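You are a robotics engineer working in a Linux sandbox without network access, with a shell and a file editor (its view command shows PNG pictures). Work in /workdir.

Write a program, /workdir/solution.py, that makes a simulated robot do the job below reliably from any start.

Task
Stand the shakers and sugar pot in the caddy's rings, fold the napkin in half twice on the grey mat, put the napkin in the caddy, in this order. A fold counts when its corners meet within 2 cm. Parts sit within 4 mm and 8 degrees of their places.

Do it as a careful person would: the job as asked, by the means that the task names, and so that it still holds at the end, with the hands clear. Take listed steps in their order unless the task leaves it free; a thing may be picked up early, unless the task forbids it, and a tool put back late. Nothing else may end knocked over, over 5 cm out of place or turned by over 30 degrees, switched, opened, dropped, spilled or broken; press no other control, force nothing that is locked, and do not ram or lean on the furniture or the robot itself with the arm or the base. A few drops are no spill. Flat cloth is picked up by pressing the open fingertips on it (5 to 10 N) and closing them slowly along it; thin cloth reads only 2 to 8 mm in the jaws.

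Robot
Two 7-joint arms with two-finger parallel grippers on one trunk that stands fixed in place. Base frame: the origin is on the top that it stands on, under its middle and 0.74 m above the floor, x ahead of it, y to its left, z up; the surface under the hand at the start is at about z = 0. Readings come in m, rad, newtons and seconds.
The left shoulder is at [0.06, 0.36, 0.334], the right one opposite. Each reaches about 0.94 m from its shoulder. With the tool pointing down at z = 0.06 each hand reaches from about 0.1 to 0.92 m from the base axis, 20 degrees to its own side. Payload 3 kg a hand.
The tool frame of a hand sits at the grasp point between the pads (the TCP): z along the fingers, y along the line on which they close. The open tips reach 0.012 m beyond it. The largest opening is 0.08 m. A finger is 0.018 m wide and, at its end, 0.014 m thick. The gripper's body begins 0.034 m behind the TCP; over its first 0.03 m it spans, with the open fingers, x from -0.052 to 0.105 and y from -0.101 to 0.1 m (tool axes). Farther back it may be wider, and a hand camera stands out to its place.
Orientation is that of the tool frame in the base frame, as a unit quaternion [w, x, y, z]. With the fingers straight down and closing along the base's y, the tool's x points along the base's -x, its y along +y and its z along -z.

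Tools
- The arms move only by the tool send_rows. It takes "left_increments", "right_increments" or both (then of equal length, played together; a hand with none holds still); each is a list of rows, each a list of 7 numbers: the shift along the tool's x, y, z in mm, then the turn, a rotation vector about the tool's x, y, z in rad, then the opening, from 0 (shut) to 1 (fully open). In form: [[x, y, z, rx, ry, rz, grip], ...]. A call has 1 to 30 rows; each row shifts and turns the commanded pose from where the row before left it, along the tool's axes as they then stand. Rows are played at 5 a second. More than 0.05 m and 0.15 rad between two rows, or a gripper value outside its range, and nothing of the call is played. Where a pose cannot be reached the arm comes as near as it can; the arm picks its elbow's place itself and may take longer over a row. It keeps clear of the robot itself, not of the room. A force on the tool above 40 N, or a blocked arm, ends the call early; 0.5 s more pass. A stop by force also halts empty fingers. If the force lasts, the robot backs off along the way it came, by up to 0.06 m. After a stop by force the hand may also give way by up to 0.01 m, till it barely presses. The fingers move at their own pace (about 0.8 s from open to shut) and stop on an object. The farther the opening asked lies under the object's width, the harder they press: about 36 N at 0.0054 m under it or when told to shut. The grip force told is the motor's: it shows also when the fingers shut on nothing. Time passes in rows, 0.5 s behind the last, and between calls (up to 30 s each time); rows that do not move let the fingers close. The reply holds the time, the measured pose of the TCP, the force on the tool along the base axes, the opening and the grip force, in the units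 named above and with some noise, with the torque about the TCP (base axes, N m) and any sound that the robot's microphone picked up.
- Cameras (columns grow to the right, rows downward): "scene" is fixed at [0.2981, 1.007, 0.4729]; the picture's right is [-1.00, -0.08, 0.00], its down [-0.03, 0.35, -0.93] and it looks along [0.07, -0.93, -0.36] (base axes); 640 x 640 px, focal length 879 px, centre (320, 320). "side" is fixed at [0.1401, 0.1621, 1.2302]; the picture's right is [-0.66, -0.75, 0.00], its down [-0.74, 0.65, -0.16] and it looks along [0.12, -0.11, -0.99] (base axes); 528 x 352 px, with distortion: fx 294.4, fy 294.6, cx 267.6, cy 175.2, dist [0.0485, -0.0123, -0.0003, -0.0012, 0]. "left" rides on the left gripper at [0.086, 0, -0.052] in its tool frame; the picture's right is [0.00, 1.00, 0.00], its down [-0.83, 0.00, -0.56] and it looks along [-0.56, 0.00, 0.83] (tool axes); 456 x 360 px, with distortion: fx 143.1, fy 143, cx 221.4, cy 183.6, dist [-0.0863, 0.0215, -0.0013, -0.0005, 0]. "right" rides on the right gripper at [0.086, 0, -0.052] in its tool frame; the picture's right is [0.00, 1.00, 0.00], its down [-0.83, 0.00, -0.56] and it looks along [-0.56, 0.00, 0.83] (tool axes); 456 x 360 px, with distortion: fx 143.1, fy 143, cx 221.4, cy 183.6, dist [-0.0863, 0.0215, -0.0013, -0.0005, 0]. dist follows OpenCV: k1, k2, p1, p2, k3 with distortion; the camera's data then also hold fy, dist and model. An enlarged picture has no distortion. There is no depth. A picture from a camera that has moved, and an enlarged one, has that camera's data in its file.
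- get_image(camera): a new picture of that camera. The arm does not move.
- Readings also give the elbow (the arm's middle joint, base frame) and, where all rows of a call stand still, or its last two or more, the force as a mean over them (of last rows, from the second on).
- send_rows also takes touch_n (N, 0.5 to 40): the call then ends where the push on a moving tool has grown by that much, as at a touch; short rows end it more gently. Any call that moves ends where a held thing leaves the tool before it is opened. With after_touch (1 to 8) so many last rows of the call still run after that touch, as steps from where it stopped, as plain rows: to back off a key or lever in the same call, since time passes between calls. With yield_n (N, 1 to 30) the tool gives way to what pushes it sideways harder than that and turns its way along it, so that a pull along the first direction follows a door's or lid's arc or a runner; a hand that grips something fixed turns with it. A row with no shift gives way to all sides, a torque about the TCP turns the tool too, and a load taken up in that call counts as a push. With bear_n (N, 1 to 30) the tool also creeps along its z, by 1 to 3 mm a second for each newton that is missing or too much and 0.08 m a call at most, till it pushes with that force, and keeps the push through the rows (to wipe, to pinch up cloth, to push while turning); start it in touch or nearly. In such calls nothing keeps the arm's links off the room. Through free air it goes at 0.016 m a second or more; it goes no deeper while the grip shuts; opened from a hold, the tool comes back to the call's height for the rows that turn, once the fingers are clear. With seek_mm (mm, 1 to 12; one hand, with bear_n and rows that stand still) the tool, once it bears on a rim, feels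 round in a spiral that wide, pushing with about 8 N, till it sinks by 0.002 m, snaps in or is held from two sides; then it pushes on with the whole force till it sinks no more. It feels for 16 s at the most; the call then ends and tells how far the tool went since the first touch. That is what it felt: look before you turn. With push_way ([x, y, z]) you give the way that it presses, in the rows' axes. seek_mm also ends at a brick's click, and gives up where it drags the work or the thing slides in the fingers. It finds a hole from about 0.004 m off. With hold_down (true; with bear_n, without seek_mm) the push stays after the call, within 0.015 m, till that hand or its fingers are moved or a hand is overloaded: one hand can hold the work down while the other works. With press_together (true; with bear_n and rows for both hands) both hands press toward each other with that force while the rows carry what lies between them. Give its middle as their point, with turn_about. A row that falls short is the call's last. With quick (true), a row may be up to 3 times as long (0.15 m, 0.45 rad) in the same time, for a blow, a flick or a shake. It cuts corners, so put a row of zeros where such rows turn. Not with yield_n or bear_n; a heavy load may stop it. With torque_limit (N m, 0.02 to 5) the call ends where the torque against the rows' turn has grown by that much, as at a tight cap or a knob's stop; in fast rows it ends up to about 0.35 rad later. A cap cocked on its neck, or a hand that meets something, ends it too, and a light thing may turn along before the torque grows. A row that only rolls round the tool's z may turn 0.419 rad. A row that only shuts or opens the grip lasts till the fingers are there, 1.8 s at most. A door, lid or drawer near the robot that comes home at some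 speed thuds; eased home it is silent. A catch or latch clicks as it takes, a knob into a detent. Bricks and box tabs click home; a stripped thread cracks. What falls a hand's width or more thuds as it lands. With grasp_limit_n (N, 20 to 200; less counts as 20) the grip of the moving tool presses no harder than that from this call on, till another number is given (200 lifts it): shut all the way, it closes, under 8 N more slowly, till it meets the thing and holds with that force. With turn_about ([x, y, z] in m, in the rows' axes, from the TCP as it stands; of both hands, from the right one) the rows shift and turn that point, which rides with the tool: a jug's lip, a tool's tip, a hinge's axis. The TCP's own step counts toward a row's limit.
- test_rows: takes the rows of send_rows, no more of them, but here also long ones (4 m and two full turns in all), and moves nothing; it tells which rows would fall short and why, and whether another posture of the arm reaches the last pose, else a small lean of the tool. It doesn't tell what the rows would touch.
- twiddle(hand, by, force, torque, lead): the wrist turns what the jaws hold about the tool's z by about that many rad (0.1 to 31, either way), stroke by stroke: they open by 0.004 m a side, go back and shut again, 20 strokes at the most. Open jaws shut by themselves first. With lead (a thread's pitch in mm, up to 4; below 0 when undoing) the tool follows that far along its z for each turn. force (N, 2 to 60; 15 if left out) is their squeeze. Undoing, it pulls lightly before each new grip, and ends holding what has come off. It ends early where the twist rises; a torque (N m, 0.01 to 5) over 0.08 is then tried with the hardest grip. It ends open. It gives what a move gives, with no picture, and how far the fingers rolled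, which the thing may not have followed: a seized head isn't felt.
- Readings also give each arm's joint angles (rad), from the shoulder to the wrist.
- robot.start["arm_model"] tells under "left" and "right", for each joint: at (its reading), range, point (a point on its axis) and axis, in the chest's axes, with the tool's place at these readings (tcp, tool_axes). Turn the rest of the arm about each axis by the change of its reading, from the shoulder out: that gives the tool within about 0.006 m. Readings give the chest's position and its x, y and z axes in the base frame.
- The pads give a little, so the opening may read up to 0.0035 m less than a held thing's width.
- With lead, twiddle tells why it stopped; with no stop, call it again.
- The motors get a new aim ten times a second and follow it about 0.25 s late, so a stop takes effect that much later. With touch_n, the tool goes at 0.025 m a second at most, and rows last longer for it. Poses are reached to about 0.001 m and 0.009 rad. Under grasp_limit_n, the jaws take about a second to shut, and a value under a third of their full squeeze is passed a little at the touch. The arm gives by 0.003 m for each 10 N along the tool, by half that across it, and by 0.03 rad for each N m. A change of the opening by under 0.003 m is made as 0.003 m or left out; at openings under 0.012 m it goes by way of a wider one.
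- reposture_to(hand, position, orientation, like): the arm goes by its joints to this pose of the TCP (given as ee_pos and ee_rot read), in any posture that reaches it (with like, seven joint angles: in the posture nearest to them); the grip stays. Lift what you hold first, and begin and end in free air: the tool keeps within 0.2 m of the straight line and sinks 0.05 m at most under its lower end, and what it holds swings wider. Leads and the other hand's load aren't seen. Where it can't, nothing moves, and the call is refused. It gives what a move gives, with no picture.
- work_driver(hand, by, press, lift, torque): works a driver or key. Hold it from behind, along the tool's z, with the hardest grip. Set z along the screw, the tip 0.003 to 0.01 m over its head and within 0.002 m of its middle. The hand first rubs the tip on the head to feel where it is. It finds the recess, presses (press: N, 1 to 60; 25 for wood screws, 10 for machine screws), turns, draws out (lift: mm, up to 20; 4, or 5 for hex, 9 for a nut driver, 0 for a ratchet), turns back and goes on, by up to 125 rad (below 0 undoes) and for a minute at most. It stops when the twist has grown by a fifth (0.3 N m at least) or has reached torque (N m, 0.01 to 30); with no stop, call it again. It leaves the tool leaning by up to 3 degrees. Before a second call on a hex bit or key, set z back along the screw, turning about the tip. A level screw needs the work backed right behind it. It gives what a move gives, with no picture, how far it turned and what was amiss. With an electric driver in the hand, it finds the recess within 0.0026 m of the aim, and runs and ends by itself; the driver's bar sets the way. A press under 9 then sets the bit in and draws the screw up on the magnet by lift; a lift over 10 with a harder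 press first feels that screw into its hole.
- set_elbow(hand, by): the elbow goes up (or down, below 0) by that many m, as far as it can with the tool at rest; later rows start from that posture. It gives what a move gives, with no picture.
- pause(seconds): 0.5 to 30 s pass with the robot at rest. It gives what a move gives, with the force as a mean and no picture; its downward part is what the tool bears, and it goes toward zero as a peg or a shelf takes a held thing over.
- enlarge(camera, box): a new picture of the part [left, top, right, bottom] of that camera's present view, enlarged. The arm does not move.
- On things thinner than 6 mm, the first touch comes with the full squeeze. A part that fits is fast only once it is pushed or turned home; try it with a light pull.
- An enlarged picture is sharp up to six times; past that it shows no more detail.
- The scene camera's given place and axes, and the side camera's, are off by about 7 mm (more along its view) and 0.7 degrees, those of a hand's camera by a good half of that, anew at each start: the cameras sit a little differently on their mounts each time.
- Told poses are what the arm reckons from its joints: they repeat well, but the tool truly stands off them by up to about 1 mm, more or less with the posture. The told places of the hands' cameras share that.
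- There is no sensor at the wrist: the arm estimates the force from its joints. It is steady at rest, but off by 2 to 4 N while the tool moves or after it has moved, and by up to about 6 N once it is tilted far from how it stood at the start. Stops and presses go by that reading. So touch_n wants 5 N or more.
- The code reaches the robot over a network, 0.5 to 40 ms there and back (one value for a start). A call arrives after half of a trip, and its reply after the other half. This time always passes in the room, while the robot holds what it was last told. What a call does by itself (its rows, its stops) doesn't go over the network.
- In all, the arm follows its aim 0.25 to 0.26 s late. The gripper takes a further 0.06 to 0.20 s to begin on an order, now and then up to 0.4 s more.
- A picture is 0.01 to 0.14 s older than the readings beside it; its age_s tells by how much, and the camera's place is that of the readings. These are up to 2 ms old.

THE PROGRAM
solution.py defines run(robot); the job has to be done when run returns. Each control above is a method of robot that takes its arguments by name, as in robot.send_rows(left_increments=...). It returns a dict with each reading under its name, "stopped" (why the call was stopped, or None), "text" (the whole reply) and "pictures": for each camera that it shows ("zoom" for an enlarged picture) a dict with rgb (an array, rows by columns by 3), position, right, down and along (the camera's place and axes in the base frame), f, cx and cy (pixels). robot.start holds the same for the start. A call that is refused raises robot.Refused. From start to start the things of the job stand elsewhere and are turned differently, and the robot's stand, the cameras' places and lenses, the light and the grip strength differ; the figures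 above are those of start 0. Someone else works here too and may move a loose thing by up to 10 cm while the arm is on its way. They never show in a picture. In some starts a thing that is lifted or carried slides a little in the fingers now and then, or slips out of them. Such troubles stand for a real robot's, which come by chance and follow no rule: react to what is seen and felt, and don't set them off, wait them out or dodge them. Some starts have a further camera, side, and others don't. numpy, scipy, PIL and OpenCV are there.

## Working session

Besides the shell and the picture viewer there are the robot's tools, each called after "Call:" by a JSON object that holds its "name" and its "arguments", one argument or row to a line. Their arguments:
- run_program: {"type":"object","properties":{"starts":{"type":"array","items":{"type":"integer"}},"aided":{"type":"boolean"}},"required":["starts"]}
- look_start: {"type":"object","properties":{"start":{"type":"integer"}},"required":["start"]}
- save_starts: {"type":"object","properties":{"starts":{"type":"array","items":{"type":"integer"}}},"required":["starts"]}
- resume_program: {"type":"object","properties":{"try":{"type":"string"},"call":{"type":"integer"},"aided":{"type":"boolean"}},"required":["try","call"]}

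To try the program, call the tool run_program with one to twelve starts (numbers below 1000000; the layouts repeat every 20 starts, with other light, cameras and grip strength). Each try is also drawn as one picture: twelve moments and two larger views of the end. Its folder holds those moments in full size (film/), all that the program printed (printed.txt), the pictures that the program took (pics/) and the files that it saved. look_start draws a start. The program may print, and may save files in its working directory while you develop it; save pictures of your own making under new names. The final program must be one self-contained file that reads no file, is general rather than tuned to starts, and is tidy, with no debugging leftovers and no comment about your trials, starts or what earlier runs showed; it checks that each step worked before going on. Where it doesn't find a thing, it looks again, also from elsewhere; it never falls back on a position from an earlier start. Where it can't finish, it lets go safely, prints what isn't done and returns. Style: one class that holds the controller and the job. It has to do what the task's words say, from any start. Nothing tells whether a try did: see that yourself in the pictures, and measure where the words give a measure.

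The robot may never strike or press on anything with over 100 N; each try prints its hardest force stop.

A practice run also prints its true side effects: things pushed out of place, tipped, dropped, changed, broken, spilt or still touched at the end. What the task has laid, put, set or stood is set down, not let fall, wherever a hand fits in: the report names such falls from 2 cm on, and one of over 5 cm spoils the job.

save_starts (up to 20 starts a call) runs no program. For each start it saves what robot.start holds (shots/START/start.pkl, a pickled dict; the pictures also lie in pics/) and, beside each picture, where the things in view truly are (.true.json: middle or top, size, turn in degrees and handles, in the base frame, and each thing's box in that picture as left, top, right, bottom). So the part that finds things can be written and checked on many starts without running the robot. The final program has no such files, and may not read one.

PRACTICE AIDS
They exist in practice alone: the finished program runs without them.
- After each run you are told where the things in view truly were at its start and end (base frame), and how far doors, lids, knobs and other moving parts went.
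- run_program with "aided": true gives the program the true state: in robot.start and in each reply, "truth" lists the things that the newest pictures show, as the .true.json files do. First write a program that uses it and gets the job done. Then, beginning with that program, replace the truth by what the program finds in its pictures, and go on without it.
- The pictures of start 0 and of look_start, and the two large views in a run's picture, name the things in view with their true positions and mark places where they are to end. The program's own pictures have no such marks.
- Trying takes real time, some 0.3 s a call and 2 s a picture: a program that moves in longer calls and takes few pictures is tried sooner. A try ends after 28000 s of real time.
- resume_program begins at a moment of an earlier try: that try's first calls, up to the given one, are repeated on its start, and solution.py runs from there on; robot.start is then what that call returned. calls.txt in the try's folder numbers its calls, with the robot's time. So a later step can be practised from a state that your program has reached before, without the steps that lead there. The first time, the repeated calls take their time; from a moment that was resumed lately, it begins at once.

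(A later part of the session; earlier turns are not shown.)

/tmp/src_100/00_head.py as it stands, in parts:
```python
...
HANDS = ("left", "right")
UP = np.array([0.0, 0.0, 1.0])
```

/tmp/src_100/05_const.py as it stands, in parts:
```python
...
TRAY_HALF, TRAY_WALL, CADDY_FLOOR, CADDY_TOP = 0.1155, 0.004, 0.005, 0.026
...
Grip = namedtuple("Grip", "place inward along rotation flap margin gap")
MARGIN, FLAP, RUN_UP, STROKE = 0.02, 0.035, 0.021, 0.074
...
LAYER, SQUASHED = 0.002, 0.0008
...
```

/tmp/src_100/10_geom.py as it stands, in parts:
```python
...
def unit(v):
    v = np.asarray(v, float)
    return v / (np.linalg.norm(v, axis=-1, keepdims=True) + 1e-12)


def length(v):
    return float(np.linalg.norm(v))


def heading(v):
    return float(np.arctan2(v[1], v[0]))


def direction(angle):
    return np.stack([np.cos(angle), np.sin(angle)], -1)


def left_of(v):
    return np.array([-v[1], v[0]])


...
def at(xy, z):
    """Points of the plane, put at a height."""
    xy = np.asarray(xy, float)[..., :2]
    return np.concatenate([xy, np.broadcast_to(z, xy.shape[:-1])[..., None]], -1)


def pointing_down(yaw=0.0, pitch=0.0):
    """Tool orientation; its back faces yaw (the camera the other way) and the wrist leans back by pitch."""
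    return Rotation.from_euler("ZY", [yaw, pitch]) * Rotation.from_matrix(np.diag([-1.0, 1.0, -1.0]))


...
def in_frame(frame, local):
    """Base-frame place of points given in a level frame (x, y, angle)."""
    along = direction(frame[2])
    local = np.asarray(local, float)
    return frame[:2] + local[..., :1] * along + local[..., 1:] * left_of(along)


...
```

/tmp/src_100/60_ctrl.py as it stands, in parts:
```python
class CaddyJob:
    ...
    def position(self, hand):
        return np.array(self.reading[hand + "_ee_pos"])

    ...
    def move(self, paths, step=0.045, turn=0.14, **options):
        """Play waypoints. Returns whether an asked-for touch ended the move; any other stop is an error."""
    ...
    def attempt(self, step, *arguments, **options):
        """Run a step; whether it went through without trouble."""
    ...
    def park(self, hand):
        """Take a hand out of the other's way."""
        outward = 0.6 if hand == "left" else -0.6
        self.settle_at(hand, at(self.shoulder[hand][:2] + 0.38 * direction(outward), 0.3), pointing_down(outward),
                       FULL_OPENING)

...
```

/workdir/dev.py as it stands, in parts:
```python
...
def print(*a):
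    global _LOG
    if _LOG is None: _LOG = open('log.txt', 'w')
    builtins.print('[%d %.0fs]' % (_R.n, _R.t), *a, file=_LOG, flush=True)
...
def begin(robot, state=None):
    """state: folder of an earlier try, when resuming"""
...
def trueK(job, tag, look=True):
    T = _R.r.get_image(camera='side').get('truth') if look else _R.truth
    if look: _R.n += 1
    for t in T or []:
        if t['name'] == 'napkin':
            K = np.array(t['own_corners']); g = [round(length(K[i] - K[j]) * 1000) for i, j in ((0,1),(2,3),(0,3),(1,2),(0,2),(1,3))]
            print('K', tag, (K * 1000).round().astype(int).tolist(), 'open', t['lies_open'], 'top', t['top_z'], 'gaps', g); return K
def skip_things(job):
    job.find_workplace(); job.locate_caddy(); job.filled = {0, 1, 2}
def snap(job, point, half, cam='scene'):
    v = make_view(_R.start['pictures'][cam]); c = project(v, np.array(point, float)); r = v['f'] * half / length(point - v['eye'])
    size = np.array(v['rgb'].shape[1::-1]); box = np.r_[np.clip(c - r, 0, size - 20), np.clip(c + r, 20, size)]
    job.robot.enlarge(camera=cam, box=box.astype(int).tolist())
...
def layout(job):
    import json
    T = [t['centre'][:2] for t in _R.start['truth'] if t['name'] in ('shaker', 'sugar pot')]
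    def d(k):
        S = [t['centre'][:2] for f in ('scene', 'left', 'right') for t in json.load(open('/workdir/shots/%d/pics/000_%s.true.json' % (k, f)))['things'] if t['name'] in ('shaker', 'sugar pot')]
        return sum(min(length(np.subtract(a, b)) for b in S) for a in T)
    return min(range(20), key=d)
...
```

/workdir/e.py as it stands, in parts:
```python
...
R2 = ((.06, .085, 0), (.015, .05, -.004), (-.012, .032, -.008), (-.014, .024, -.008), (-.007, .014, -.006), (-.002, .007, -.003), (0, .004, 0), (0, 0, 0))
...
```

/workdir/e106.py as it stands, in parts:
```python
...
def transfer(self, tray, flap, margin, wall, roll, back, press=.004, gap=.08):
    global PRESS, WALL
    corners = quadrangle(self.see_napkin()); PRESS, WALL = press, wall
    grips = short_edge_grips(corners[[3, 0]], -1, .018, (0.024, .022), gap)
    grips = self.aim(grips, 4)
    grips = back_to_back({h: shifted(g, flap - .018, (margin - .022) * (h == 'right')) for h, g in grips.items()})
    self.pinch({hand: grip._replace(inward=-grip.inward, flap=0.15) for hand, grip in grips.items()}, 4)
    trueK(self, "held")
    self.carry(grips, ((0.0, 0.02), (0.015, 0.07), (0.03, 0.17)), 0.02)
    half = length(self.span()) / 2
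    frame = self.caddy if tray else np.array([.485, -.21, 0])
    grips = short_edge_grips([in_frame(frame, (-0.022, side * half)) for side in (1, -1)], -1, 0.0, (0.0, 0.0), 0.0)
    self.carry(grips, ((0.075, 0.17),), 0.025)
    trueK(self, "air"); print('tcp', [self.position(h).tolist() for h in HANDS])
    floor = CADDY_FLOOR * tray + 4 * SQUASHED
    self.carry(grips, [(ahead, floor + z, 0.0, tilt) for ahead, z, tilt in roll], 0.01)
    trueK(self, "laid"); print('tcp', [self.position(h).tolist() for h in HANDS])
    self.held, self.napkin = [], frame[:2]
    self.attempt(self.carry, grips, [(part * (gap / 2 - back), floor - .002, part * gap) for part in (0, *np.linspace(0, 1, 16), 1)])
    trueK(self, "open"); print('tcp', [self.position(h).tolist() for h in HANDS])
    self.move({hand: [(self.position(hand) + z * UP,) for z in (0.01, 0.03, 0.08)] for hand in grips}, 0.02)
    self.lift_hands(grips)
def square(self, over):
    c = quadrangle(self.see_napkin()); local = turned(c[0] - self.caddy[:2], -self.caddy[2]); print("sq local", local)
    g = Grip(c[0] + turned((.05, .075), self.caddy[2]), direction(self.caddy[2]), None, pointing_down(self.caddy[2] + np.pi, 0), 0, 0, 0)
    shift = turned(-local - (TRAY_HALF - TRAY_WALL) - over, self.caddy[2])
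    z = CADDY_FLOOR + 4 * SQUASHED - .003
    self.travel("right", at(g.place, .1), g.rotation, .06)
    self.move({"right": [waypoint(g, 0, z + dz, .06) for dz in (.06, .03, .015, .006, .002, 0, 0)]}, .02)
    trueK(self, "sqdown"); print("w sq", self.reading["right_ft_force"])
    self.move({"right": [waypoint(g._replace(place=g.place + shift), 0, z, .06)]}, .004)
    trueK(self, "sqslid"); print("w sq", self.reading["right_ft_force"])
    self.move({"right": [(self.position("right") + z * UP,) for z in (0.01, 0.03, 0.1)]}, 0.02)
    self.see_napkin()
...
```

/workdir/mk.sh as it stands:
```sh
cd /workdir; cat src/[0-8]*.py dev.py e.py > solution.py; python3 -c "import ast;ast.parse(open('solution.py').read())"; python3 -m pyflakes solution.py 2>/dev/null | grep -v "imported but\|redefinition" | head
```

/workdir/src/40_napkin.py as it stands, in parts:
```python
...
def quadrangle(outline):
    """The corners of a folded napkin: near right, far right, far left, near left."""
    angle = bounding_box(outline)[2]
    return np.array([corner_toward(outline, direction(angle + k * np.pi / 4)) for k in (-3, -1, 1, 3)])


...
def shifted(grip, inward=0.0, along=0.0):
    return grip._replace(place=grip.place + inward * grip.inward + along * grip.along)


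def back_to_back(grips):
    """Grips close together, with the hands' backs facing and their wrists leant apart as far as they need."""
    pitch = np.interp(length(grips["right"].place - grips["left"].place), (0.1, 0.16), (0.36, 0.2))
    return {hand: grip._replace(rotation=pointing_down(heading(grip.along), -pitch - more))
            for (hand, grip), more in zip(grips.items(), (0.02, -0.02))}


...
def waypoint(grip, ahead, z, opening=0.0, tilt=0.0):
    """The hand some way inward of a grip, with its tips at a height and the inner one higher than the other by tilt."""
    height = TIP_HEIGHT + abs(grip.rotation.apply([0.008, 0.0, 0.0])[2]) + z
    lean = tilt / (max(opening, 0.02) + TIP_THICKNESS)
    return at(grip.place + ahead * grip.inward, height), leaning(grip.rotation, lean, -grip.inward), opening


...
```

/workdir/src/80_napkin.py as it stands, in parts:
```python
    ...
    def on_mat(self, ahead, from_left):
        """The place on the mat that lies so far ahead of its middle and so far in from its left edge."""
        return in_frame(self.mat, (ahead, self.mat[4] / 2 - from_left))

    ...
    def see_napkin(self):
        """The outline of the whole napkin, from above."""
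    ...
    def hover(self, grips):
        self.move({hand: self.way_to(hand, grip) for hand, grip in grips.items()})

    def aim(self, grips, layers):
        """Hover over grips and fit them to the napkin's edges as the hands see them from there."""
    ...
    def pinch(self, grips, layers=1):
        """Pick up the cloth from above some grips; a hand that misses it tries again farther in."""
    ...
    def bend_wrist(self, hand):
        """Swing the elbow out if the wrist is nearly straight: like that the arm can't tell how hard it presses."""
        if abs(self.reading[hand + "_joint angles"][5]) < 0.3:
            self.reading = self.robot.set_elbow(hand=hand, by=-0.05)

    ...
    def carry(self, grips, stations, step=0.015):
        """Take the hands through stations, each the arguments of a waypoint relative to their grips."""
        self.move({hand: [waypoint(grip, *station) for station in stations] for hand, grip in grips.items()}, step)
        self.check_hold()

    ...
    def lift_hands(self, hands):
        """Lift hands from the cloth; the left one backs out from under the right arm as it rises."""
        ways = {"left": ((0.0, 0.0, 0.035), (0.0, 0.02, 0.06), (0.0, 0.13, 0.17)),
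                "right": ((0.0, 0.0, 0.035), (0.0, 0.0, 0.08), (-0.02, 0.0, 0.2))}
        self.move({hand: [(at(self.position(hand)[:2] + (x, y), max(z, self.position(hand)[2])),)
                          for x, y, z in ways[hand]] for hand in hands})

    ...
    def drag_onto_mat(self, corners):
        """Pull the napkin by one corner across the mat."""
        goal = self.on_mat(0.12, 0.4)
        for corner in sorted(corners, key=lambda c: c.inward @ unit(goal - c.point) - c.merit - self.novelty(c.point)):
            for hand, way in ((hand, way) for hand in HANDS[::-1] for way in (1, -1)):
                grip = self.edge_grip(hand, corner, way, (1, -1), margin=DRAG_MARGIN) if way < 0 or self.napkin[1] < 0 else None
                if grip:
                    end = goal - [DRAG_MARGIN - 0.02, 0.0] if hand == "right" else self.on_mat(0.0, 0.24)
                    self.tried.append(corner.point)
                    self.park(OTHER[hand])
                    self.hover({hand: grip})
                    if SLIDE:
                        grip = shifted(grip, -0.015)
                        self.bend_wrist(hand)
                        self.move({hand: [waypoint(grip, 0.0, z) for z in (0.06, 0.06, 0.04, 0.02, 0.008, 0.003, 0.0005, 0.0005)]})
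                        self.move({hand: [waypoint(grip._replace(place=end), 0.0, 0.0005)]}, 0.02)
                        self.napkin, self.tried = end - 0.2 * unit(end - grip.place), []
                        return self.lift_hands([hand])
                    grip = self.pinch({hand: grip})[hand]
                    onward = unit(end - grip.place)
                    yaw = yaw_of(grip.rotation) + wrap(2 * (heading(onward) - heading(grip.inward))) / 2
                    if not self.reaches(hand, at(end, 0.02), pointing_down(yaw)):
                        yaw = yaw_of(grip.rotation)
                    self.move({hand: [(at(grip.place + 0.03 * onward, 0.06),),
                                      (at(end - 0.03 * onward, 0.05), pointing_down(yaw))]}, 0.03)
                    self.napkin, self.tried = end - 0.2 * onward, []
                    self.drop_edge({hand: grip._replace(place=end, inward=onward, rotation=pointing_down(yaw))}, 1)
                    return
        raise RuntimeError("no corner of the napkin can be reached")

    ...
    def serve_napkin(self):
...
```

View /workdir/v/m.png

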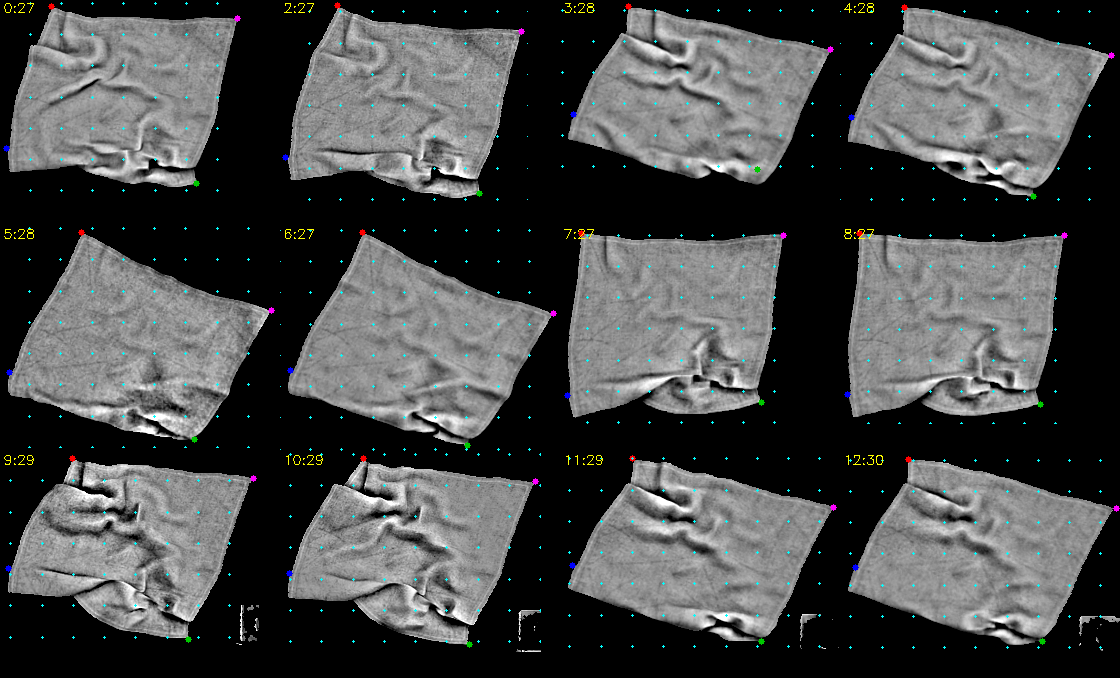

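```bash
cd /workdir; for s in 0 2 7; do echo == $s; grep -v "pic \|tcp" runs/108_start$s/log.txt | sed 's/np.float64//g' | tail -n +3 | cut -c1-250 | grep -v "^ \|^Trace\|^$" | head -14; done
```

```text
== 0
[27 52s] K seen0 [[225, -69, 6], [203, -367, 1], [432, -440, 1], [488, -133, 3]] open 0.74 top 0.032 gaps [299, 312, 271, 240, 425, 369]
[27 52s] open 0.72 False [([205, -365], (0.83)), ([471, -434], (0.81)), ([489, -134], (0.7)), ([224, -68], (0.7))]
[30 62s] w stretch [((0.014), 6.3), ((0.014), 4.6)]
[34 69s] K seen0 [[211, -42, 3], [192, -383, 1], [442, -405, 1], [533, -103, 1]] open 0.87 top 0.028 gaps [342, 315, 328, 251, 430, 441]
[34 69s] open 0.84 False [([193, -382], (0.92)), ([482, -400], (0.9)), ([532, -103], (0.78)), ([211, -42], (0.73))]
[37 76s]    >> attempt stopped in row 5 (left hand): the arm was blocked (arm near the robot's body); the commanded pose is now the measured one
[37 76s] Trouble: stopped in row 5 (left hand): the arm was blocked (arm near the robot's body); the commanded pose is now the measured one
[38 77s]    >> attempt left hand out of reach, approached as far as the arm can: row 1 (row 1: the arm would meet the other arm; short by 0.015 m and 0.0 rad)
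[38 77s] Trouble: an arm fell short of its aim
[39 78s] STOP [([2.0, -2.0, 1.0], [0.23, -0.057, 0.013], 0.042, [-0.93, -0.73, 2.3, 2.4, 1.26, 0.56, 0.17])]
[39 78s]    >> attempt stopped in row 3 (left hand): the force on the tool passed its limit at 40 N (the readings are from after the stop); the commanded pose is now the measured one
[39 78s] Trouble: stopped in row 3 (left hand): the force on the tool passed its limit at 40 N (the readings are from after the stop); the commanded pose is now the measured one
[39 78s] press [((0.0134), 1.2, 0.555), ((0.0131), 3.1, 0.656)]
[40 80s] w pinch [0.0, 0.0]
== 2
[27 51s] K seen0 [[231, -62, 5], [189, -356, 1], [433, -440, 1], [492, -127, 1]] open 0.76 top 0.033 gaps [297, 319, 269, 258, 429, 380]
[27 51s] open 0.74 False [([191, -354], (0.87)), ([470, -430], (0.9)), ([491, -129], (0.77)), ([228, -60], (0.6))]
[30 60s] w stretch [((0.0139), 3.0), ((0.0139), 3.8)]
[35 69s] K seen0 [[215, -34, 3], [183, -371, 1], [436, -405, 1], [537, -96, 1]] open 0.89 top 0.021 gaps [339, 325, 328, 255, 432, 448]
[35 69s] open 0.87 False [([183, -369], (0.78)), ([476, -402], (0.84)), ([536, -99], (0.8)), ([215, -35], (0.85))]
[38 79s] press [((0.013), 7.9, 0.288), ((0.0133), 5.5, 0.681)]
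[39 80s] w pinch [0.0024, 0.0024]
[41 84s]    >> swing stopped in row 1 (left hand): the force on the tool changed by as much as was asked; the commanded pose now lies on the row's line, as far along as the tool got
[41 84s] w span [0.3038 0.0024] [[2.6, 0.7, -0.7], [-4.0, 0.2, -0.5]]
[42 89s]    >> swing left hand out of reach, approached as far as the arm can: row 19 (row 19: the arm would meet the other arm; short by 0.014 m and 0.017 rad)
[42 89s] Traceback (most recent call last):
RuntimeError: an arm fell short of its aim
== 7
[27 51s] K seen0 [[251, -86, 6], [247, -410, 1], [507, -433, 1], [519, -120, 1]] open 0.8 top 0.033 gaps [324, 313, 270, 261, 431, 398]
[27 51s] open 0.78 False [([247, -410], (0.8)), ([543, -423], (0.75)), ([518, -124], (0.66)), ([248, -86], (0.7))]
[30 60s] w stretch [((0.014), 6.0), ((0.0142), 0.9)]
[34 68s] K seen0 [[234, -60, 2], [249, -401, 1], [505, -396, 1], [561, -86, 1]] open 0.88 top 0.028 gaps [341, 315, 328, 256, 432, 443]
[34 68s] open 0.86 False [([248, -401], (0.86)), ([541, -390], (0.97)), ([559, -90], (0.75)), ([232, -62], (0.73))]
[37 79s] press [((0.0138), 11.8, 0.386), ((0.0133), 7.5, 0.579)]
[38 80s] w pinch [0.0023, 0.0021]
[40 86s]    >> swing stopped in row 1 (left hand): the force on the tool changed by as much as was asked; the commanded pose now lies on the row's line, as far along as the tool got
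[40 86s] w span [0.3026 0.0003] [[3.4, 1.3, 0.5], [-2.7, -0.4, -1.5]]
[43 92s] K laid [[272, -348, 3], [291, -40, 1], [624, -43, 1], [611, -349, 4]] open 0.94 top 0.016 gaps [309, 306, 339, 333, 466, 445]
[45 94s] K free [[273, -361, 14], [291, -40, 1], [624, -43, 1], [611, -364, 13]] open 0.97 top 0.015 gaps [322, 321, 338, 333, 474, 456]
[46 98s] w pin [((0.0166), 6.7, 0.855), ((0.016), 5.7, 0.623)]
[48 100s] K smoothed [[274, -370, 12], [290, -41, 1], [624, -43, 1], [610, -371, 12]] open 0.98 top 0.014 gaps [330, 328, 336, 334, 479, 460]
[51 107s] K seen0 [[274, -370, 12], [290, -41, 1], [624, -43, 1], [610, -371, 12]] open 0.98 top 0.014 gaps [330, 328, 336, 334, 479, 460]
```

```bash
cd /workdir; python3 - <<'E'
s=open('src/80_napkin.py').read()
a=s.index('                    if SLIDE:'); b=s.index('                    grip = self.pinch({hand: grip})[hand]')
s=s[:a]+'''                    if SLIDE:
                        grip = shifted(grip, -0.015)
                        self.bend_wrist(hand)
                        self.move({hand: [waypoint(grip, 0.0, z) for z in (0.06, 0.06, 0.04, 0.02, 0.008, 0.003, 0.0005, 0.0005)]})
                        self.move({hand: [waypoint(grip._replace(place=grip.place + (end - grip.place) * [part ** 2, part]), 0.0, 0.0005)
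                                          for part in np.linspace(0.2, 1, 5)]}, 0.02)
                        self.napkin, self.tried = end - 0.2 * unit(end - grip.place), []
                        return self.lift_hands([hand])
'''+s[b:]
s=s.replace("goal = self.on_mat(0.12, 0.4)","goal = self.on_mat(0.54 - self.mat[0], 0.4)")
open('src/80_napkin.py','w').write(s)
s=open('e106.py').read()
a=s.index('def square'); s=s[:a]
s=s.replace('''    grips = self.aim(grips, 4)
    grips = back_to_back({h: shifted(g, flap - .018, (margin - .022) * (h == 'right')) for h, g in grips.items()})
    self.pinch(''','''    grips = self.aim(upright(grips), 4)
    grips = upright({h: shifted(g, flap - .018, (margin - .022) if h == 'right' else -.004) for h, g in grips.items()})
    self.bend_wrist = lambda hand: None
    self.pinch(''')
s=s.replace("    self.carry(grips, ((0.075, 0.17),), 0.025)","    if not tray: grips = upright(grips)\n    self.carry(grips, ((0.075, 0.17),), 0.025)").replace("[.485, -.21, 0]","[.46, -.21, 0]")
s+='''def upright(grips):
    span = length(grips["right"].place - grips["left"].place); lean = np.interp(span, (.12, .135), (.44, .36)); print("span", span)
    return {hand: grip._replace(rotation=pointing_down(heading(grip.along), -lean * (hand == "left"))) for hand, grip in grips.items()}
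@guarded
def run(robot):
    job = begin(robot); k = [0, 2, 3, 4, 5, 6, 7, 8, 9, 10, 11, 12].index(layout(job))
    V = [(-.003, .014, .003, R2, .02), (-.003, .014, .003, R2, .008), (.009, .014, 0, R2, .012)]
    print("VAR", k % 3)
    skip_things(job); job.serve_napkin()
    for rep in range(3): transfer(job, rep == 2, *V[k % 3])
    job.see_napkin()
'''
open('e.py','w').write(s)
E
sh mk.sh
```

```text
(no output)
```

Call:
{"name": "run_program", "arguments": {
  "starts": [0,2,3,4,5,6,7,8,9,10,11,12],
  "aided": true
}}

```text
start 0: the program ran to its end; ended at 335 s after 163 calls; force stops 1, the hardest at 40 N; side effects: none; picture: runs/109_start0/film.png
truly, at the start (base frame, m): shaker middle [0.137, 0.21, 0.037], turned 102.0 degrees; shaker middle [0.464, 0.287, 0.037], turned 108.0 degrees; sugar pot middle [0.249, 0.316, 0.037], turned 91.0 degrees; napkin middle [0.276, 0.108, 0.014], its own corners [[0.219, 0.187, 0.001], [0.19, 0.031, 0.001], [0.351, 0.022, 0.001], [0.353, 0.205, 0.001]], 30% lying open; grey mat top [0.4, -0.285, 0.0], turned 90.0 degrees; caddy top [0.575, 0.125, 0.005], turned 90.0 degrees; caddy middle [0.544, 0.125, 0.013], turned 90.0 degrees
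truly, at the end (base frame, m): shaker middle [0.137, 0.21, 0.037], turned 102.0 degrees; shaker middle [0.464, 0.287, 0.037], turned 108.0 degrees; sugar pot middle [0.249, 0.316, 0.037], turned 91.0 degrees; napkin middle [0.564, 0.13, 0.021], its own corners [[0.531, 0.048, 0.025], [0.53, 0.06, 0.024], [0.53, 0.048, 0.027], [0.532, 0.063, 0.045]], 13% lying open; grey mat top [0.4, -0.285, 0.0], turned 90.0 degrees; caddy top [0.575, 0.125, 0.005], turned 90.0 degrees; caddy middle [0.544, 0.125, 0.013], turned 90.0 degrees

start 2: the program ran to its end; ended at 334 s after 161 calls; force stops 0; side effects: none; picture: runs/109_start2/film.png
truly, at the start (base frame, m): shaker middle [0.093, 0.122, 0.037], turned 121.0 degrees; shaker middle [0.362, 0.236, 0.037], turned 91.0 degrees; sugar pot middle [0.284, 0.255, 0.037], turned 125.0 degrees; napkin middle [0.276, 0.108, 0.014], its own corners [[0.219, 0.187, 0.001], [0.19, 0.031, 0.001], [0.351, 0.022, 0.001], [0.353, 0.205, 0.001]], 30% lying open; grey mat top [0.4, -0.285, 0.0], turned 90.0 degrees; caddy top [0.575, 0.125, 0.005], turned 90.0 degrees; caddy middle [0.544, 0.125, 0.013], turned 90.0 degrees
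truly, at the end (base frame, m): shaker middle [0.093, 0.122, 0.037], turned 121.0 degrees; shaker middle [0.362, 0.236, 0.037], turned 91.0 degrees; sugar pot middle [0.284, 0.255, 0.037], turned 125.0 degrees; napkin middle [0.567, 0.133, 0.022], its own corners [[0.587, 0.083, 0.015], [0.599, 0.079, 0.01], [0.614, 0.053, 0.007], [0.61, 0.059, 0.006]], 14% lying open; grey mat top [0.4, -0.285, 0.0], turned 90.0 degrees; caddy top [0.575, 0.125, 0.005], turned 90.0 degrees; caddy middle [0.544, 0.125, 0.013], turned 90.0 degrees

start 3: the program ran to its end; ended at 349 s after 171 calls; force stops 0; side effects: none; picture: runs/109_start3/film.png
truly, at the start (base frame, m): shaker middle [0.132, 0.166, 0.037], turned 78.0 degrees; shaker middle [0.346, 0.255, 0.037], turned 122.0 degrees; sugar pot middle [0.369, 0.358, 0.037], turned 122.0 degrees; napkin middle [0.276, 0.108, 0.014], its own corners [[0.219, 0.187, 0.001], [0.19, 0.031, 0.001], [0.351, 0.022, 0.001], [0.353, 0.205, 0.001]], 30% lying open; grey mat top [0.4, -0.285, 0.0], turned 90.0 degrees; caddy top [0.575, 0.125, 0.005], turned 90.0 degrees; caddy middle [0.544, 0.125, 0.013], turned 90.0 degrees
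truly, at the end (base frame, m): shaker middle [0.132, 0.166, 0.037], turned 78.0 degrees; shaker middle [0.346, 0.255, 0.037], turned 122.0 degrees; sugar pot middle [0.369, 0.358, 0.037], turned 122.0 degrees; napkin middle [0.564, 0.134, 0.019], its own corners [[0.532, 0.066, 0.006], [0.537, 0.093, 0.016], [0.54, 0.062, 0.016], [0.53, 0.064, 0.006]], 14% lying open; grey mat top [0.4, -0.285, 0.0], turned 90.0 degrees; caddy top [0.575, 0.125, 0.005], turned 90.0 degrees; caddy middle [0.544, 0.125, 0.013], turned 90.0 degrees

start 4: the program ran to its end; ended at 304 s after 148 calls; force stops 2, the hardest at 40 N; side effects: none; picture: runs/109_start4/film.png
truly, at the start (base frame, m): shaker middle [0.144, 0.21, 0.037], turned 123.0 degrees; shaker middle [0.272, 0.238, 0.037], turned 83.0 degrees; sugar pot middle [0.324, 0.335, 0.037], turned 128.0 degrees; napkin middle [0.276, 0.108, 0.014], its own corners [[0.219, 0.187, 0.001], [0.19, 0.031, 0.001], [0.351, 0.022, 0.001], [0.353, 0.205, 0.001]], 30% lying open; grey mat top [0.4, -0.285, 0.0], turned 90.0 degrees; caddy top [0.575, 0.125, 0.005], turned 90.0 degrees; caddy middle [0.544, 0.125, 0.013], turned 90.0 degrees
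truly, at the end (base frame, m): shaker middle [0.144, 0.21, 0.037], turned 123.0 degrees; shaker middle [0.272, 0.238, 0.037], turned 83.0 degrees; sugar pot middle [0.324, 0.335, 0.037], turned 128.0 degrees; napkin middle [0.464, -0.184, 0.012], its own corners [[0.438, -0.275, 0.009], [0.431, -0.259, 0.002], [0.43, -0.276, 0.005], [0.417, -0.272, 0.019]], 18% lying open; grey mat top [0.4, -0.285, 0.0], turned 90.0 degrees; caddy top [0.575, 0.125, 0.005], turned 90.0 degrees; caddy middle [0.544, 0.125, 0.013], turned 90.0 degrees
EXC RuntimeError: the napkin isn't where it was

start 5: the program ran to its end; ended at 332 s after 164 calls; force stops 3, the hardest at 42 N; side effects: none; picture: runs/109_start5/film.png
truly, at the start (base frame, m): shaker middle [0.239, 0.242, 0.037], turned 112.0 degrees; shaker middle [0.349, 0.246, 0.037], turned 105.0 degrees; sugar pot middle [0.331, 0.344, 0.037], turned 70.0 degrees; napkin middle [0.276, 0.108, 0.014], its own corners [[0.219, 0.187, 0.001], [0.19, 0.031, 0.001], [0.351, 0.022, 0.001], [0.353, 0.205, 0.001]], 30% lying open; grey mat top [0.4, -0.285, 0.0], turned 90.0 degrees; caddy top [0.575, 0.125, 0.005], turned 90.0 degrees; caddy middle [0.544, 0.125, 0.013], turned 90.0 degrees
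truly, at the end (base frame, m): shaker middle [0.239, 0.242, 0.037], turned 112.0 degrees; shaker middle [0.349, 0.246, 0.037], turned 105.0 degrees; sugar pot middle [0.331, 0.344, 0.037], turned 70.0 degrees; napkin middle [0.576, 0.134, 0.023], its own corners [[0.562, 0.049, 0.024], [0.583, 0.055, 0.026], [0.558, 0.049, 0.026], [0.601, 0.046, 0.024]], 12% lying open; grey mat top [0.4, -0.285, 0.0], turned 90.0 degrees; caddy top [0.575, 0.125, 0.005], turned 90.0 degrees; caddy middle [0.544, 0.125, 0.013], turned 90.0 degrees

start 6: the program ran to its end; ended at 325 s after 161 calls; force stops 0; side effects: none; picture: runs/109_start6/film.png
truly, at the start (base frame, m): shaker middle [0.125, 0.162, 0.037], turned 93.0 degrees; shaker middle [0.314, 0.233, 0.037], turned 103.0 degrees; sugar pot middle [0.402, 0.348, 0.037], turned 111.0 degrees; napkin middle [0.276, 0.108, 0.014], its own corners [[0.219, 0.187, 0.001], [0.19, 0.031, 0.001], [0.351, 0.022, 0.001], [0.353, 0.205, 0.001]], 30% lying open; grey mat top [0.4, -0.285, 0.0], turned 90.0 degrees; caddy top [0.575, 0.125, 0.005], turned 90.0 degrees; caddy middle [0.544, 0.125, 0.013], turned 90.0 degrees
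truly, at the end (base frame, m): shaker middle [0.125, 0.162, 0.037], turned 93.0 degrees; shaker middle [0.314, 0.233, 0.037], turned 103.0 degrees; sugar pot middle [0.402, 0.348, 0.037], turned 111.0 degrees; napkin middle [0.58, 0.128, 0.016], its own corners [[0.557, 0.055, 0.014], [0.554, 0.061, 0.016], [0.531, 0.052, 0.01], [0.545, 0.051, 0.013]], 17% lying open; grey mat top [0.4, -0.285, 0.0], turned 90.0 degrees; caddy top [0.575, 0.125, 0.005], turned 90.0 degrees; caddy middle [0.544, 0.125, 0.013], turned 90.0 degrees

start 7: the program ran to its end; ended at 335 s after 162 calls; force stops 1, the hardest at 40 N; side effects: none; picture: runs/109_start7/film.png
truly, at the start (base frame, m): shaker middle [0.125, 0.198, 0.037], turned 65.0 degrees; shaker middle [0.417, 0.291, 0.037], turned 123.0 degrees; sugar pot middle [0.284, 0.267, 0.037], turned 100.0 degrees; napkin middle [0.276, 0.108, 0.014], its own corners [[0.219, 0.187, 0.001], [0.19, 0.031, 0.001], [0.351, 0.022, 0.001], [0.353, 0.205, 0.001]], 30% lying open; grey mat top [0.4, -0.285, 0.0], turned 90.0 degrees; caddy top [0.575, 0.125, 0.005], turned 90.0 degrees; caddy middle [0.544, 0.125, 0.013], turned 90.0 degrees
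truly, at the end (base frame, m): shaker middle [0.125, 0.198, 0.037], turned 65.0 degrees; shaker middle [0.417, 0.291, 0.037], turned 123.0 degrees; sugar pot middle [0.284, 0.267, 0.037], turned 100.0 degrees; napkin middle [0.568, 0.134, 0.025], its own corners [[0.565, 0.043, 0.008], [0.562, 0.054, 0.008], [0.558, 0.05, 0.006], [0.537, 0.051, 0.033]], 12% lying open; grey mat top [0.4, -0.285, 0.0], turned 90.0 degrees; caddy top [0.575, 0.125, 0.005], turned 90.0 degrees; caddy middle [0.544, 0.125, 0.013], turned 90.0 degrees

start 8: the program ran to its end; ended at 315 s after 155 calls; force stops 1, the hardest at 40 N; side effects: none; picture: runs/109_start8/film.png
truly, at the start (base frame, m): shaker middle [0.129, 0.158, 0.037], turned 82.0 degrees; shaker middle [0.294, 0.255, 0.037], turned 126.0 degrees; sugar pot middle [0.411, 0.356, 0.037], turned 107.0 degrees; napkin middle [0.276, 0.108, 0.014], its own corners [[0.219, 0.187, 0.001], [0.19, 0.031, 0.001], [0.351, 0.022, 0.001], [0.353, 0.205, 0.001]], 30% lying open; grey mat top [0.4, -0.285, 0.0], turned 90.0 degrees; caddy top [0.575, 0.125, 0.005], turned 90.0 degrees; caddy middle [0.544, 0.125, 0.013], turned 90.0 degrees
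truly, at the end (base frame, m): shaker middle [0.129, 0.158, 0.037], turned 82.0 degrees; shaker middle [0.294, 0.255, 0.037], turned 126.0 degrees; sugar pot middle [0.411, 0.356, 0.037], turned 107.0 degrees; napkin middle [0.587, 0.137, 0.015], its own corners [[0.563, 0.069, 0.008], [0.566, 0.076, 0.011], [0.554, 0.051, 0.015], [0.562, 0.048, 0.011]], 18% lying open; grey mat top [0.4, -0.285, 0.0], turned 90.0 degrees; caddy top [0.575, 0.125, 0.005], turned 90.0 degrees; caddy middle [0.544, 0.125, 0.013], turned 90.0 degrees

start 9: the program ran to its end; ended at 313 s after 154 calls; force stops 0; side effects: none; picture: runs/109_start9/film.png
truly, at the start (base frame, m): shaker middle [0.17, 0.244, 0.037], turned 77.0 degrees; shaker middle [0.234, 0.257, 0.037], turned 87.0 degrees; sugar pot middle [0.266, 0.326, 0.037], turned 115.0 degrees; napkin middle [0.276, 0.108, 0.014], its own corners [[0.219, 0.187, 0.001], [0.19, 0.031, 0.001], [0.351, 0.022, 0.001], [0.353, 0.205, 0.001]], 30% lying open; grey mat top [0.4, -0.285, 0.0], turned 90.0 degrees; caddy top [0.575, 0.125, 0.005], turned 90.0 degrees; caddy middle [0.544, 0.125, 0.013], turned 90.0 degrees
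truly, at the end (base frame, m): shaker middle [0.17, 0.244, 0.037], turned 77.0 degrees; shaker middle [0.234, 0.257, 0.037], turned 87.0 degrees; sugar pot middle [0.266, 0.326, 0.037], turned 115.0 degrees; napkin middle [0.572, 0.135, 0.018], its own corners [[0.534, 0.05, 0.012], [0.543, 0.055, 0.014], [0.528, 0.051, 0.012], [0.549, 0.056, 0.023]], 14% lying open; grey mat top [0.4, -0.285, 0.0], turned 90.0 degrees; caddy top [0.575, 0.125, 0.005], turned 90.0 degrees; caddy middle [0.544, 0.125, 0.013], turned 90.0 degrees

start 10: the program ran to its end; ended at 334 s after 162 calls; force stops 1, the hardest at 40 N; side effects: none; picture: runs/109_start10/film.png
truly, at the start (base frame, m): shaker middle [0.123, 0.161, 0.037], turned 78.0 degrees; shaker middle [0.363, 0.246, 0.037], turned 99.0 degrees; sugar pot middle [0.377, 0.341, 0.037], turned 104.0 degrees; napkin middle [0.276, 0.108, 0.014], its own corners [[0.219, 0.187, 0.001], [0.19, 0.031, 0.001], [0.351, 0.022, 0.001], [0.353, 0.205, 0.001]], 30% lying open; grey mat top [0.4, -0.285, 0.0], turned 90.0 degrees; caddy top [0.575, 0.125, 0.005], turned 90.0 degrees; caddy middle [0.544, 0.125, 0.013], turned 90.0 degrees
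truly, at the end (base frame, m): shaker middle [0.123, 0.161, 0.037], turned 78.0 degrees; shaker middle [0.363, 0.246, 0.037], turned 99.0 degrees; sugar pot middle [0.377, 0.341, 0.037], turned 104.0 degrees; napkin middle [0.525, 0.127, 0.02], its own corners [[0.504, 0.048, 0.006], [0.498, 0.06, 0.006], [0.505, 0.049, 0.008], [0.486, 0.049, 0.01]], 15% lying open; grey mat top [0.4, -0.285, 0.0], turned 90.0 degrees; caddy top [0.575, 0.125, 0.005], turned 90.0 degrees; caddy middle [0.544, 0.125, 0.013], turned 90.0 degrees

start 11: the program ran to its end; ended at 332 s after 161 calls; force stops 0; side effects: none; picture: runs/109_start11/film.png
truly, at the start (base frame, m): shaker middle [0.244, 0.311, 0.037], turned 69.0 degrees; shaker middle [0.311, 0.247, 0.037], turned 105.0 degrees; sugar pot middle [0.321, 0.332, 0.037], turned 118.0 degrees; napkin middle [0.276, 0.108, 0.014], its own corners [[0.219, 0.187, 0.001], [0.19, 0.031, 0.001], [0.351, 0.022, 0.001], [0.353, 0.205, 0.001]], 30% lying open; grey mat top [0.4, -0.285, 0.0], turned 90.0 degrees; caddy top [0.575, 0.125, 0.005], turned 90.0 degrees; caddy middle [0.544, 0.125, 0.013], turned 90.0 degrees
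truly, at the end (base frame, m): shaker middle [0.244, 0.311, 0.037], turned 69.0 degrees; shaker middle [0.311, 0.247, 0.037], turned 105.0 degrees; sugar pot middle [0.321, 0.332, 0.037], turned 118.0 degrees; napkin middle [0.563, 0.129, 0.027], its own corners [[0.546, 0.047, 0.036], [0.551, 0.058, 0.041], [0.555, 0.045, 0.042], [0.566, 0.046, 0.038]], 10% lying open; grey mat top [0.4, -0.285, 0.0], turned 90.0 degrees; caddy top [0.575, 0.125, 0.005], turned 90.0 degrees; caddy middle [0.544, 0.125, 0.013], turned 90.0 degrees

start 12: the program ran to its end; ended at 318 s after 154 calls; force stops 0; side effects: none; picture: runs/109_start12/film.png
truly, at the start (base frame, m): shaker middle [0.131, 0.253, 0.037], turned 100.0 degrees; shaker middle [0.294, 0.264, 0.037], turned 99.0 degrees; sugar pot middle [0.385, 0.342, 0.037], turned 108.0 degrees; napkin middle [0.276, 0.108, 0.014], its own corners [[0.219, 0.187, 0.001], [0.19, 0.031, 0.001], [0.351, 0.022, 0.001], [0.353, 0.205, 0.001]], 30% lying open; grey mat top [0.4, -0.285, 0.0], turned 90.0 degrees; caddy top [0.575, 0.125, 0.005], turned 90.0 degrees; caddy middle [0.544, 0.125, 0.013], turned 90.0 degrees
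truly, at the end (base frame, m): shaker middle [0.131, 0.253, 0.037], turned 100.0 degrees; shaker middle [0.294, 0.264, 0.037], turned 99.0 degrees; sugar pot middle [0.385, 0.342, 0.037], turned 108.0 degrees; napkin middle [0.572, 0.14, 0.019], its own corners [[0.546, 0.058, 0.007], [0.535, 0.068, 0.006], [0.532, 0.056, 0.006], [0.56, 0.06, 0.033]], 15% lying open; grey mat top [0.4, -0.285, 0.0], turned 90.0 degrees; caddy top [0.575, 0.125, 0.005], turned 90.0 degrees; caddy middle [0.544, 0.125, 0.013], turned 90.0 degrees
```

```bash
cd /workdir; python3 s9.py 109; python3 st.py 109 | cut -c1-36
```

```text
109_start0 0 (3 -3)(3 6)(-9 -3)(3 0) 15
      T w4/4 d(-13 1)(-12 2)(1 -1)(24 -1) z21 -> 42
      w7/4 d(9 -3)(5 -2)(4 -2)(-18 7) z40 -> 41
      w4/7 d(1 -2)(3 0)(3 0)(-8 2) z45 -> 25
109_start4 0 (1 -2)(2 4)(-6 -4)(3 2) 13
      w4/5 d(-22 0)(4 0)(12 2)(6 -2) z13 -> 33
      T w4/3 T d(30 -2)(-4 8)(-6 -4)(-22 -2) z19 -> 25
109_start7 0 (0 -3)(2 4)(-6 -3)(4 1) 12
      w4/5 d(-14 0)(-7 3)(0 3)(22 -5) z22 -> 44
      w5/6 T d(19 -4)(5 -2)(-3 0)(-22 7) z40 -> 41
      w4/5 d(4 1)(7 0)(12 1)(-23 -1) z33 -> 38
109_start10 0 (5 -2)(4 5)(-11 -6)(2 2) 20
      w3/3 d(0 -1)(-4 7)(8 -1)(-4 -6) z29 -> 27
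      w4/4 d(10 -4)(-2 -1)(-8 3)(0 2) z18 -> 28
      w5/5 T d(-10 3)(2 -3)(18 1)(-11 -1) z10 -> 19
109_start2 1 (-1 -4)(2 3)(-8 0)(6 0) 16
      w3/5 d(2 0)(-2 6)(-1 -5)(1 0) z18 -> 17
      w4/6 d(-5 2)(1 -2)(3 2)(0 -2) z32 -> 23
      w7/7 d(-12 16)(-5 4)(17 -12)(0 -8) z15 -> 41
109_start5 1 (0 1)(2 9)(-11 -4)(8 -6) 20
      T T T w6/7 d(-9 4)(10 -2)(-3 2)(2 -4) z15 -> 28
      w4/4 d(7 -4)(-3 1)(-1 -1)(-3 3) z23 -> 31
      w5/4 d(-12 -2)(-2 -4)(-3 2)(18 4) z26 -> 43
109_start8 1 (4 -4)(6 5)(-12 -5)(2 4) 21
      T w4/5 d(2 4)(6 6)(2 -5)(-9 -5) z22 -> 35
      w7/4 d(0 4)(-4 0)(3 4)(0 -8) z23 -> 32
      w5/6 d(-5 4)(-3 4)(0 -4)(7 -4) z15 -> 28
109_start11 1 (0 -4)(1 8)(-5 -4)(5 0) 13
      w5/6 d(-5 1)(-1 0)(4 1)(1 -1) z12 -> 11
      w5/8 d(2 0)(0 1)(0 1)(0 -3) z18 -> 14
      w8/5 d(-5 0)(-3 0)(2 -2)(6 2) z42 -> 20
109_start3 2 (11 9)(-3 -10)(-7 -2)(0 4) 23
      w8/8 d(-4 10)(-2 2)(1 -3)(6 -10) z5 -> 29
      w7/6 d(9 3)(-5 2)(-3 -1)(0 -4) z7 -> 38
      w6/5 d(-13 0)(8 1)(5 -1)(0 1) z16 -> 31
109_start6 2 (4 -5)(4 4)(-10 0)(1 1) 15
      w8/4 d(1 4)(2 2)(-1 -2)(-3 -4) z9 -> 18
      w8/6 d(2 0)(1 0)(-2 0)(-1 0) z2 -> 21
      w5/7 d(3 1)(0 0)(-3 0)(1 0) z16 -> 26
109_start9 2 (1 -3)(4 3)(-7 -3)(1 2) 13
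      w6/4 d(1 -2)(1 0)(-2 2)(1 -2) z9 -> 15
      w5/6 d(-8 2)(0 0)(-1 2)(10 -4) z8 -> 23
      w5/8 d(2 0)(0 -2)(0 -3)(-1 6) z23 -> 24
109_start12 2 (1 -3)(2 7)(-8 -5)(5 1) 16
      w9/4 d(-10 2)(-8 2)(0 1)(17 -6) z16 -> 34
      w8/4 d(-1 0)(-7 1)(-5 -1)(12 1) z12 -> 50
      w8/5 d(12 -2)(4 -2)(1 0)(-18 4) z33 -> 39
0 0: n4 F1(1 6 -4)(-1 -9 7) |(0 9 1)
2 1: n4 F1(4 3 -2)(-1 -5 5) |(3 7 1)
3 2: n4 F1(-12 -9 14)(-16 -12 9) |(-
4 0: n4 F1(3 4 -2)(-2 -9 7) |(1 7 1)
5 1: n4 F1(4 4 -3)(-1 -6 5) |(2 8 1)
6 2: n4 F1(2 5 -3)(-2 -8 6) |(0 9 1)
7 0: n4 F1(3 3 -2)(0 -7 6) |(1 7 1)(
8 1: n3 F1(2 5 -4)(-2 -9 6) |(1 9 1)
9 2: n3 F1(3 4 -2)(-1 -7 4) |(3 6 1)
10 0: n4 F1(1 4 -2)(-4 -8 8) |(-1 7 
11 1: n4 F1(2 5 -5)(0 -5 7) |(1 11 0
12 2: n3 F1(2 7 -4)(-3 -8 5) |(1 10 
```

```bash
cd /workdir; python3 ov.py 6 0.0009 seen2:0,seen2:2,seen2:3 109_start0 109_start6 109_start11 109_start12 106_start12 106_start8
```

```text
(no output)
```

View /workdir/v/m.png

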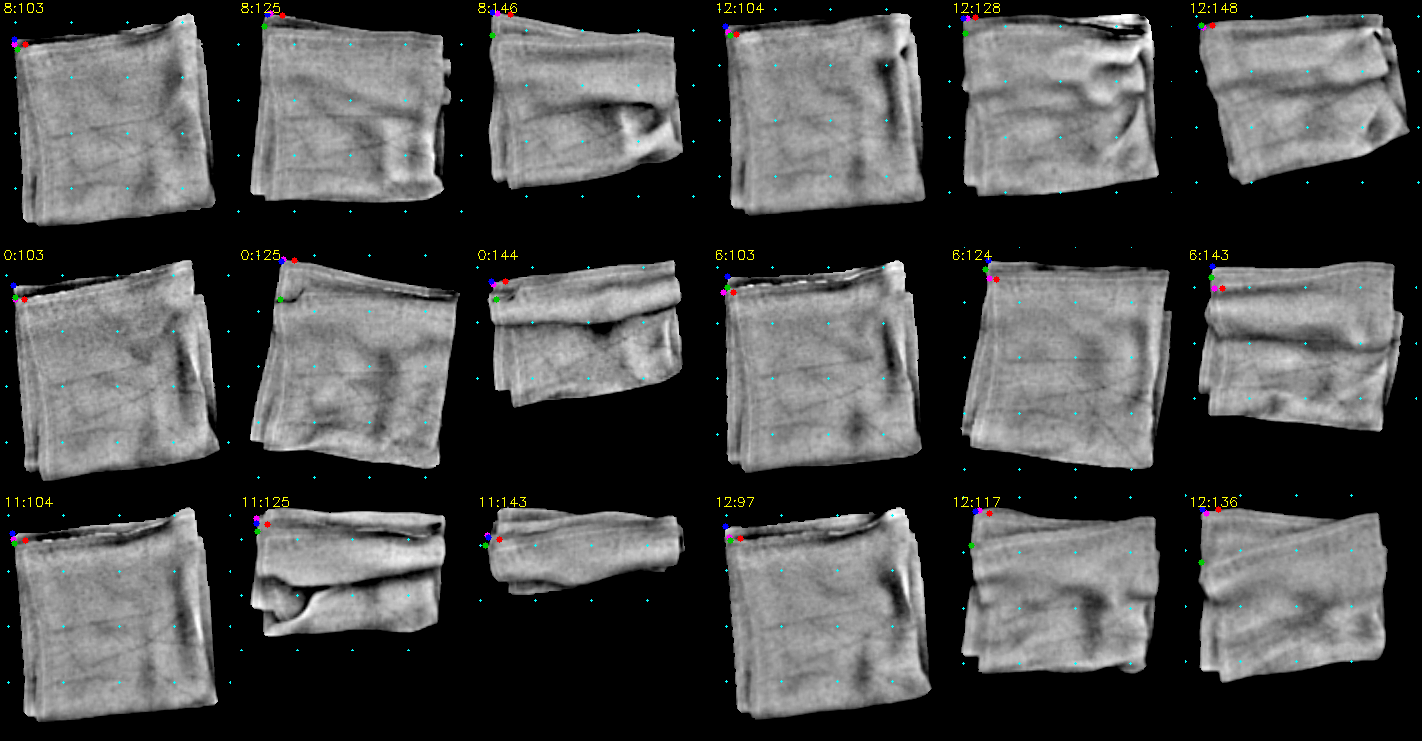

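```bash
cd /workdir; cp e.py e109.py; head -8 e106.py > e.py; cat >> e.py <<'E'
BIAS1 = {"left": (.018, -.006), "right": (0.008, 0.002)}
def trail(self, flap, high, shift):
    global PRESS
    PRESS = .003
    c = quadrangle(self.see_napkin()); along = unit(c[2] - c[3]); inward = -left_of(along)
    g = Grip((c[2] + c[3]) / 2 + shift * along + flap * inward, inward, along, pointing_down(heading(along)), flap, .08, flap + RUN_UP)
    self.park("right"); self.hover({"left": g})
    g = self.pinch({"left": g}, 4)["left"]; trueK(self, "held")
    end = g._replace(place=in_frame(self.caddy, (.008 + shift, .095 - flap)), inward=-left_of(direction(self.caddy[2])), rotation=pointing_down(self.caddy[2]))
    def st(y, z): return waypoint(end._replace(place=in_frame(self.caddy, (.008 + shift, y))), 0, z)
    self.move({"left": [waypoint(g, -.01, .025), (at((g.place + st(-.19, 0)[0][:2]) / 2, high), ), st(-.19, high), st(-.13, high)]}, .012)
    trueK(self, "air"); print('tcp', [self.position(h).tolist() for h in HANDS]); snap(self, self.position("left"), .13)
    self.move({"left": [st(-.08, high), st(-.02, .04), st(.085 - flap, .025), st(.095 - flap, .012), st(.095 - flap, CADDY_FLOOR + .004)]}, .012)
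    trueK(self, "laid"); print('tcp', [self.position(h).tolist() for h in HANDS])
    self.held, self.napkin = [], self.caddy[:2]
    wide = flap + .005
    self.attempt(self.carry, {"left": end}, [(-part * wide / 2, CADDY_FLOOR + 4 * SQUASHED - .002, part * wide) for part in (0, *np.linspace(0, 1, 12), 1)])
    trueK(self, "open"); print('tcp', [self.position(h).tolist() for h in HANDS])
    self.move({"left": [(self.position("left") + z * UP,) for z in (0.01, 0.03, 0.1)]}, 0.02)
@guarded
def run(robot):
    job = begin(robot); k = [0, 2, 3, 4, 5, 6, 7, 8, 9, 10, 11, 12].index(layout(job))
    V = [(.04, .05, 0), (.055, .05, 0), (.04, .07, 0), (.055, .07, -.02)]
    print("VAR", k % 4)
    skip_things(job); job.serve_napkin()
    trail(job, *V[k % 4])
    job.see_napkin()
E
sh mk.sh
```

```text
(no output)
```

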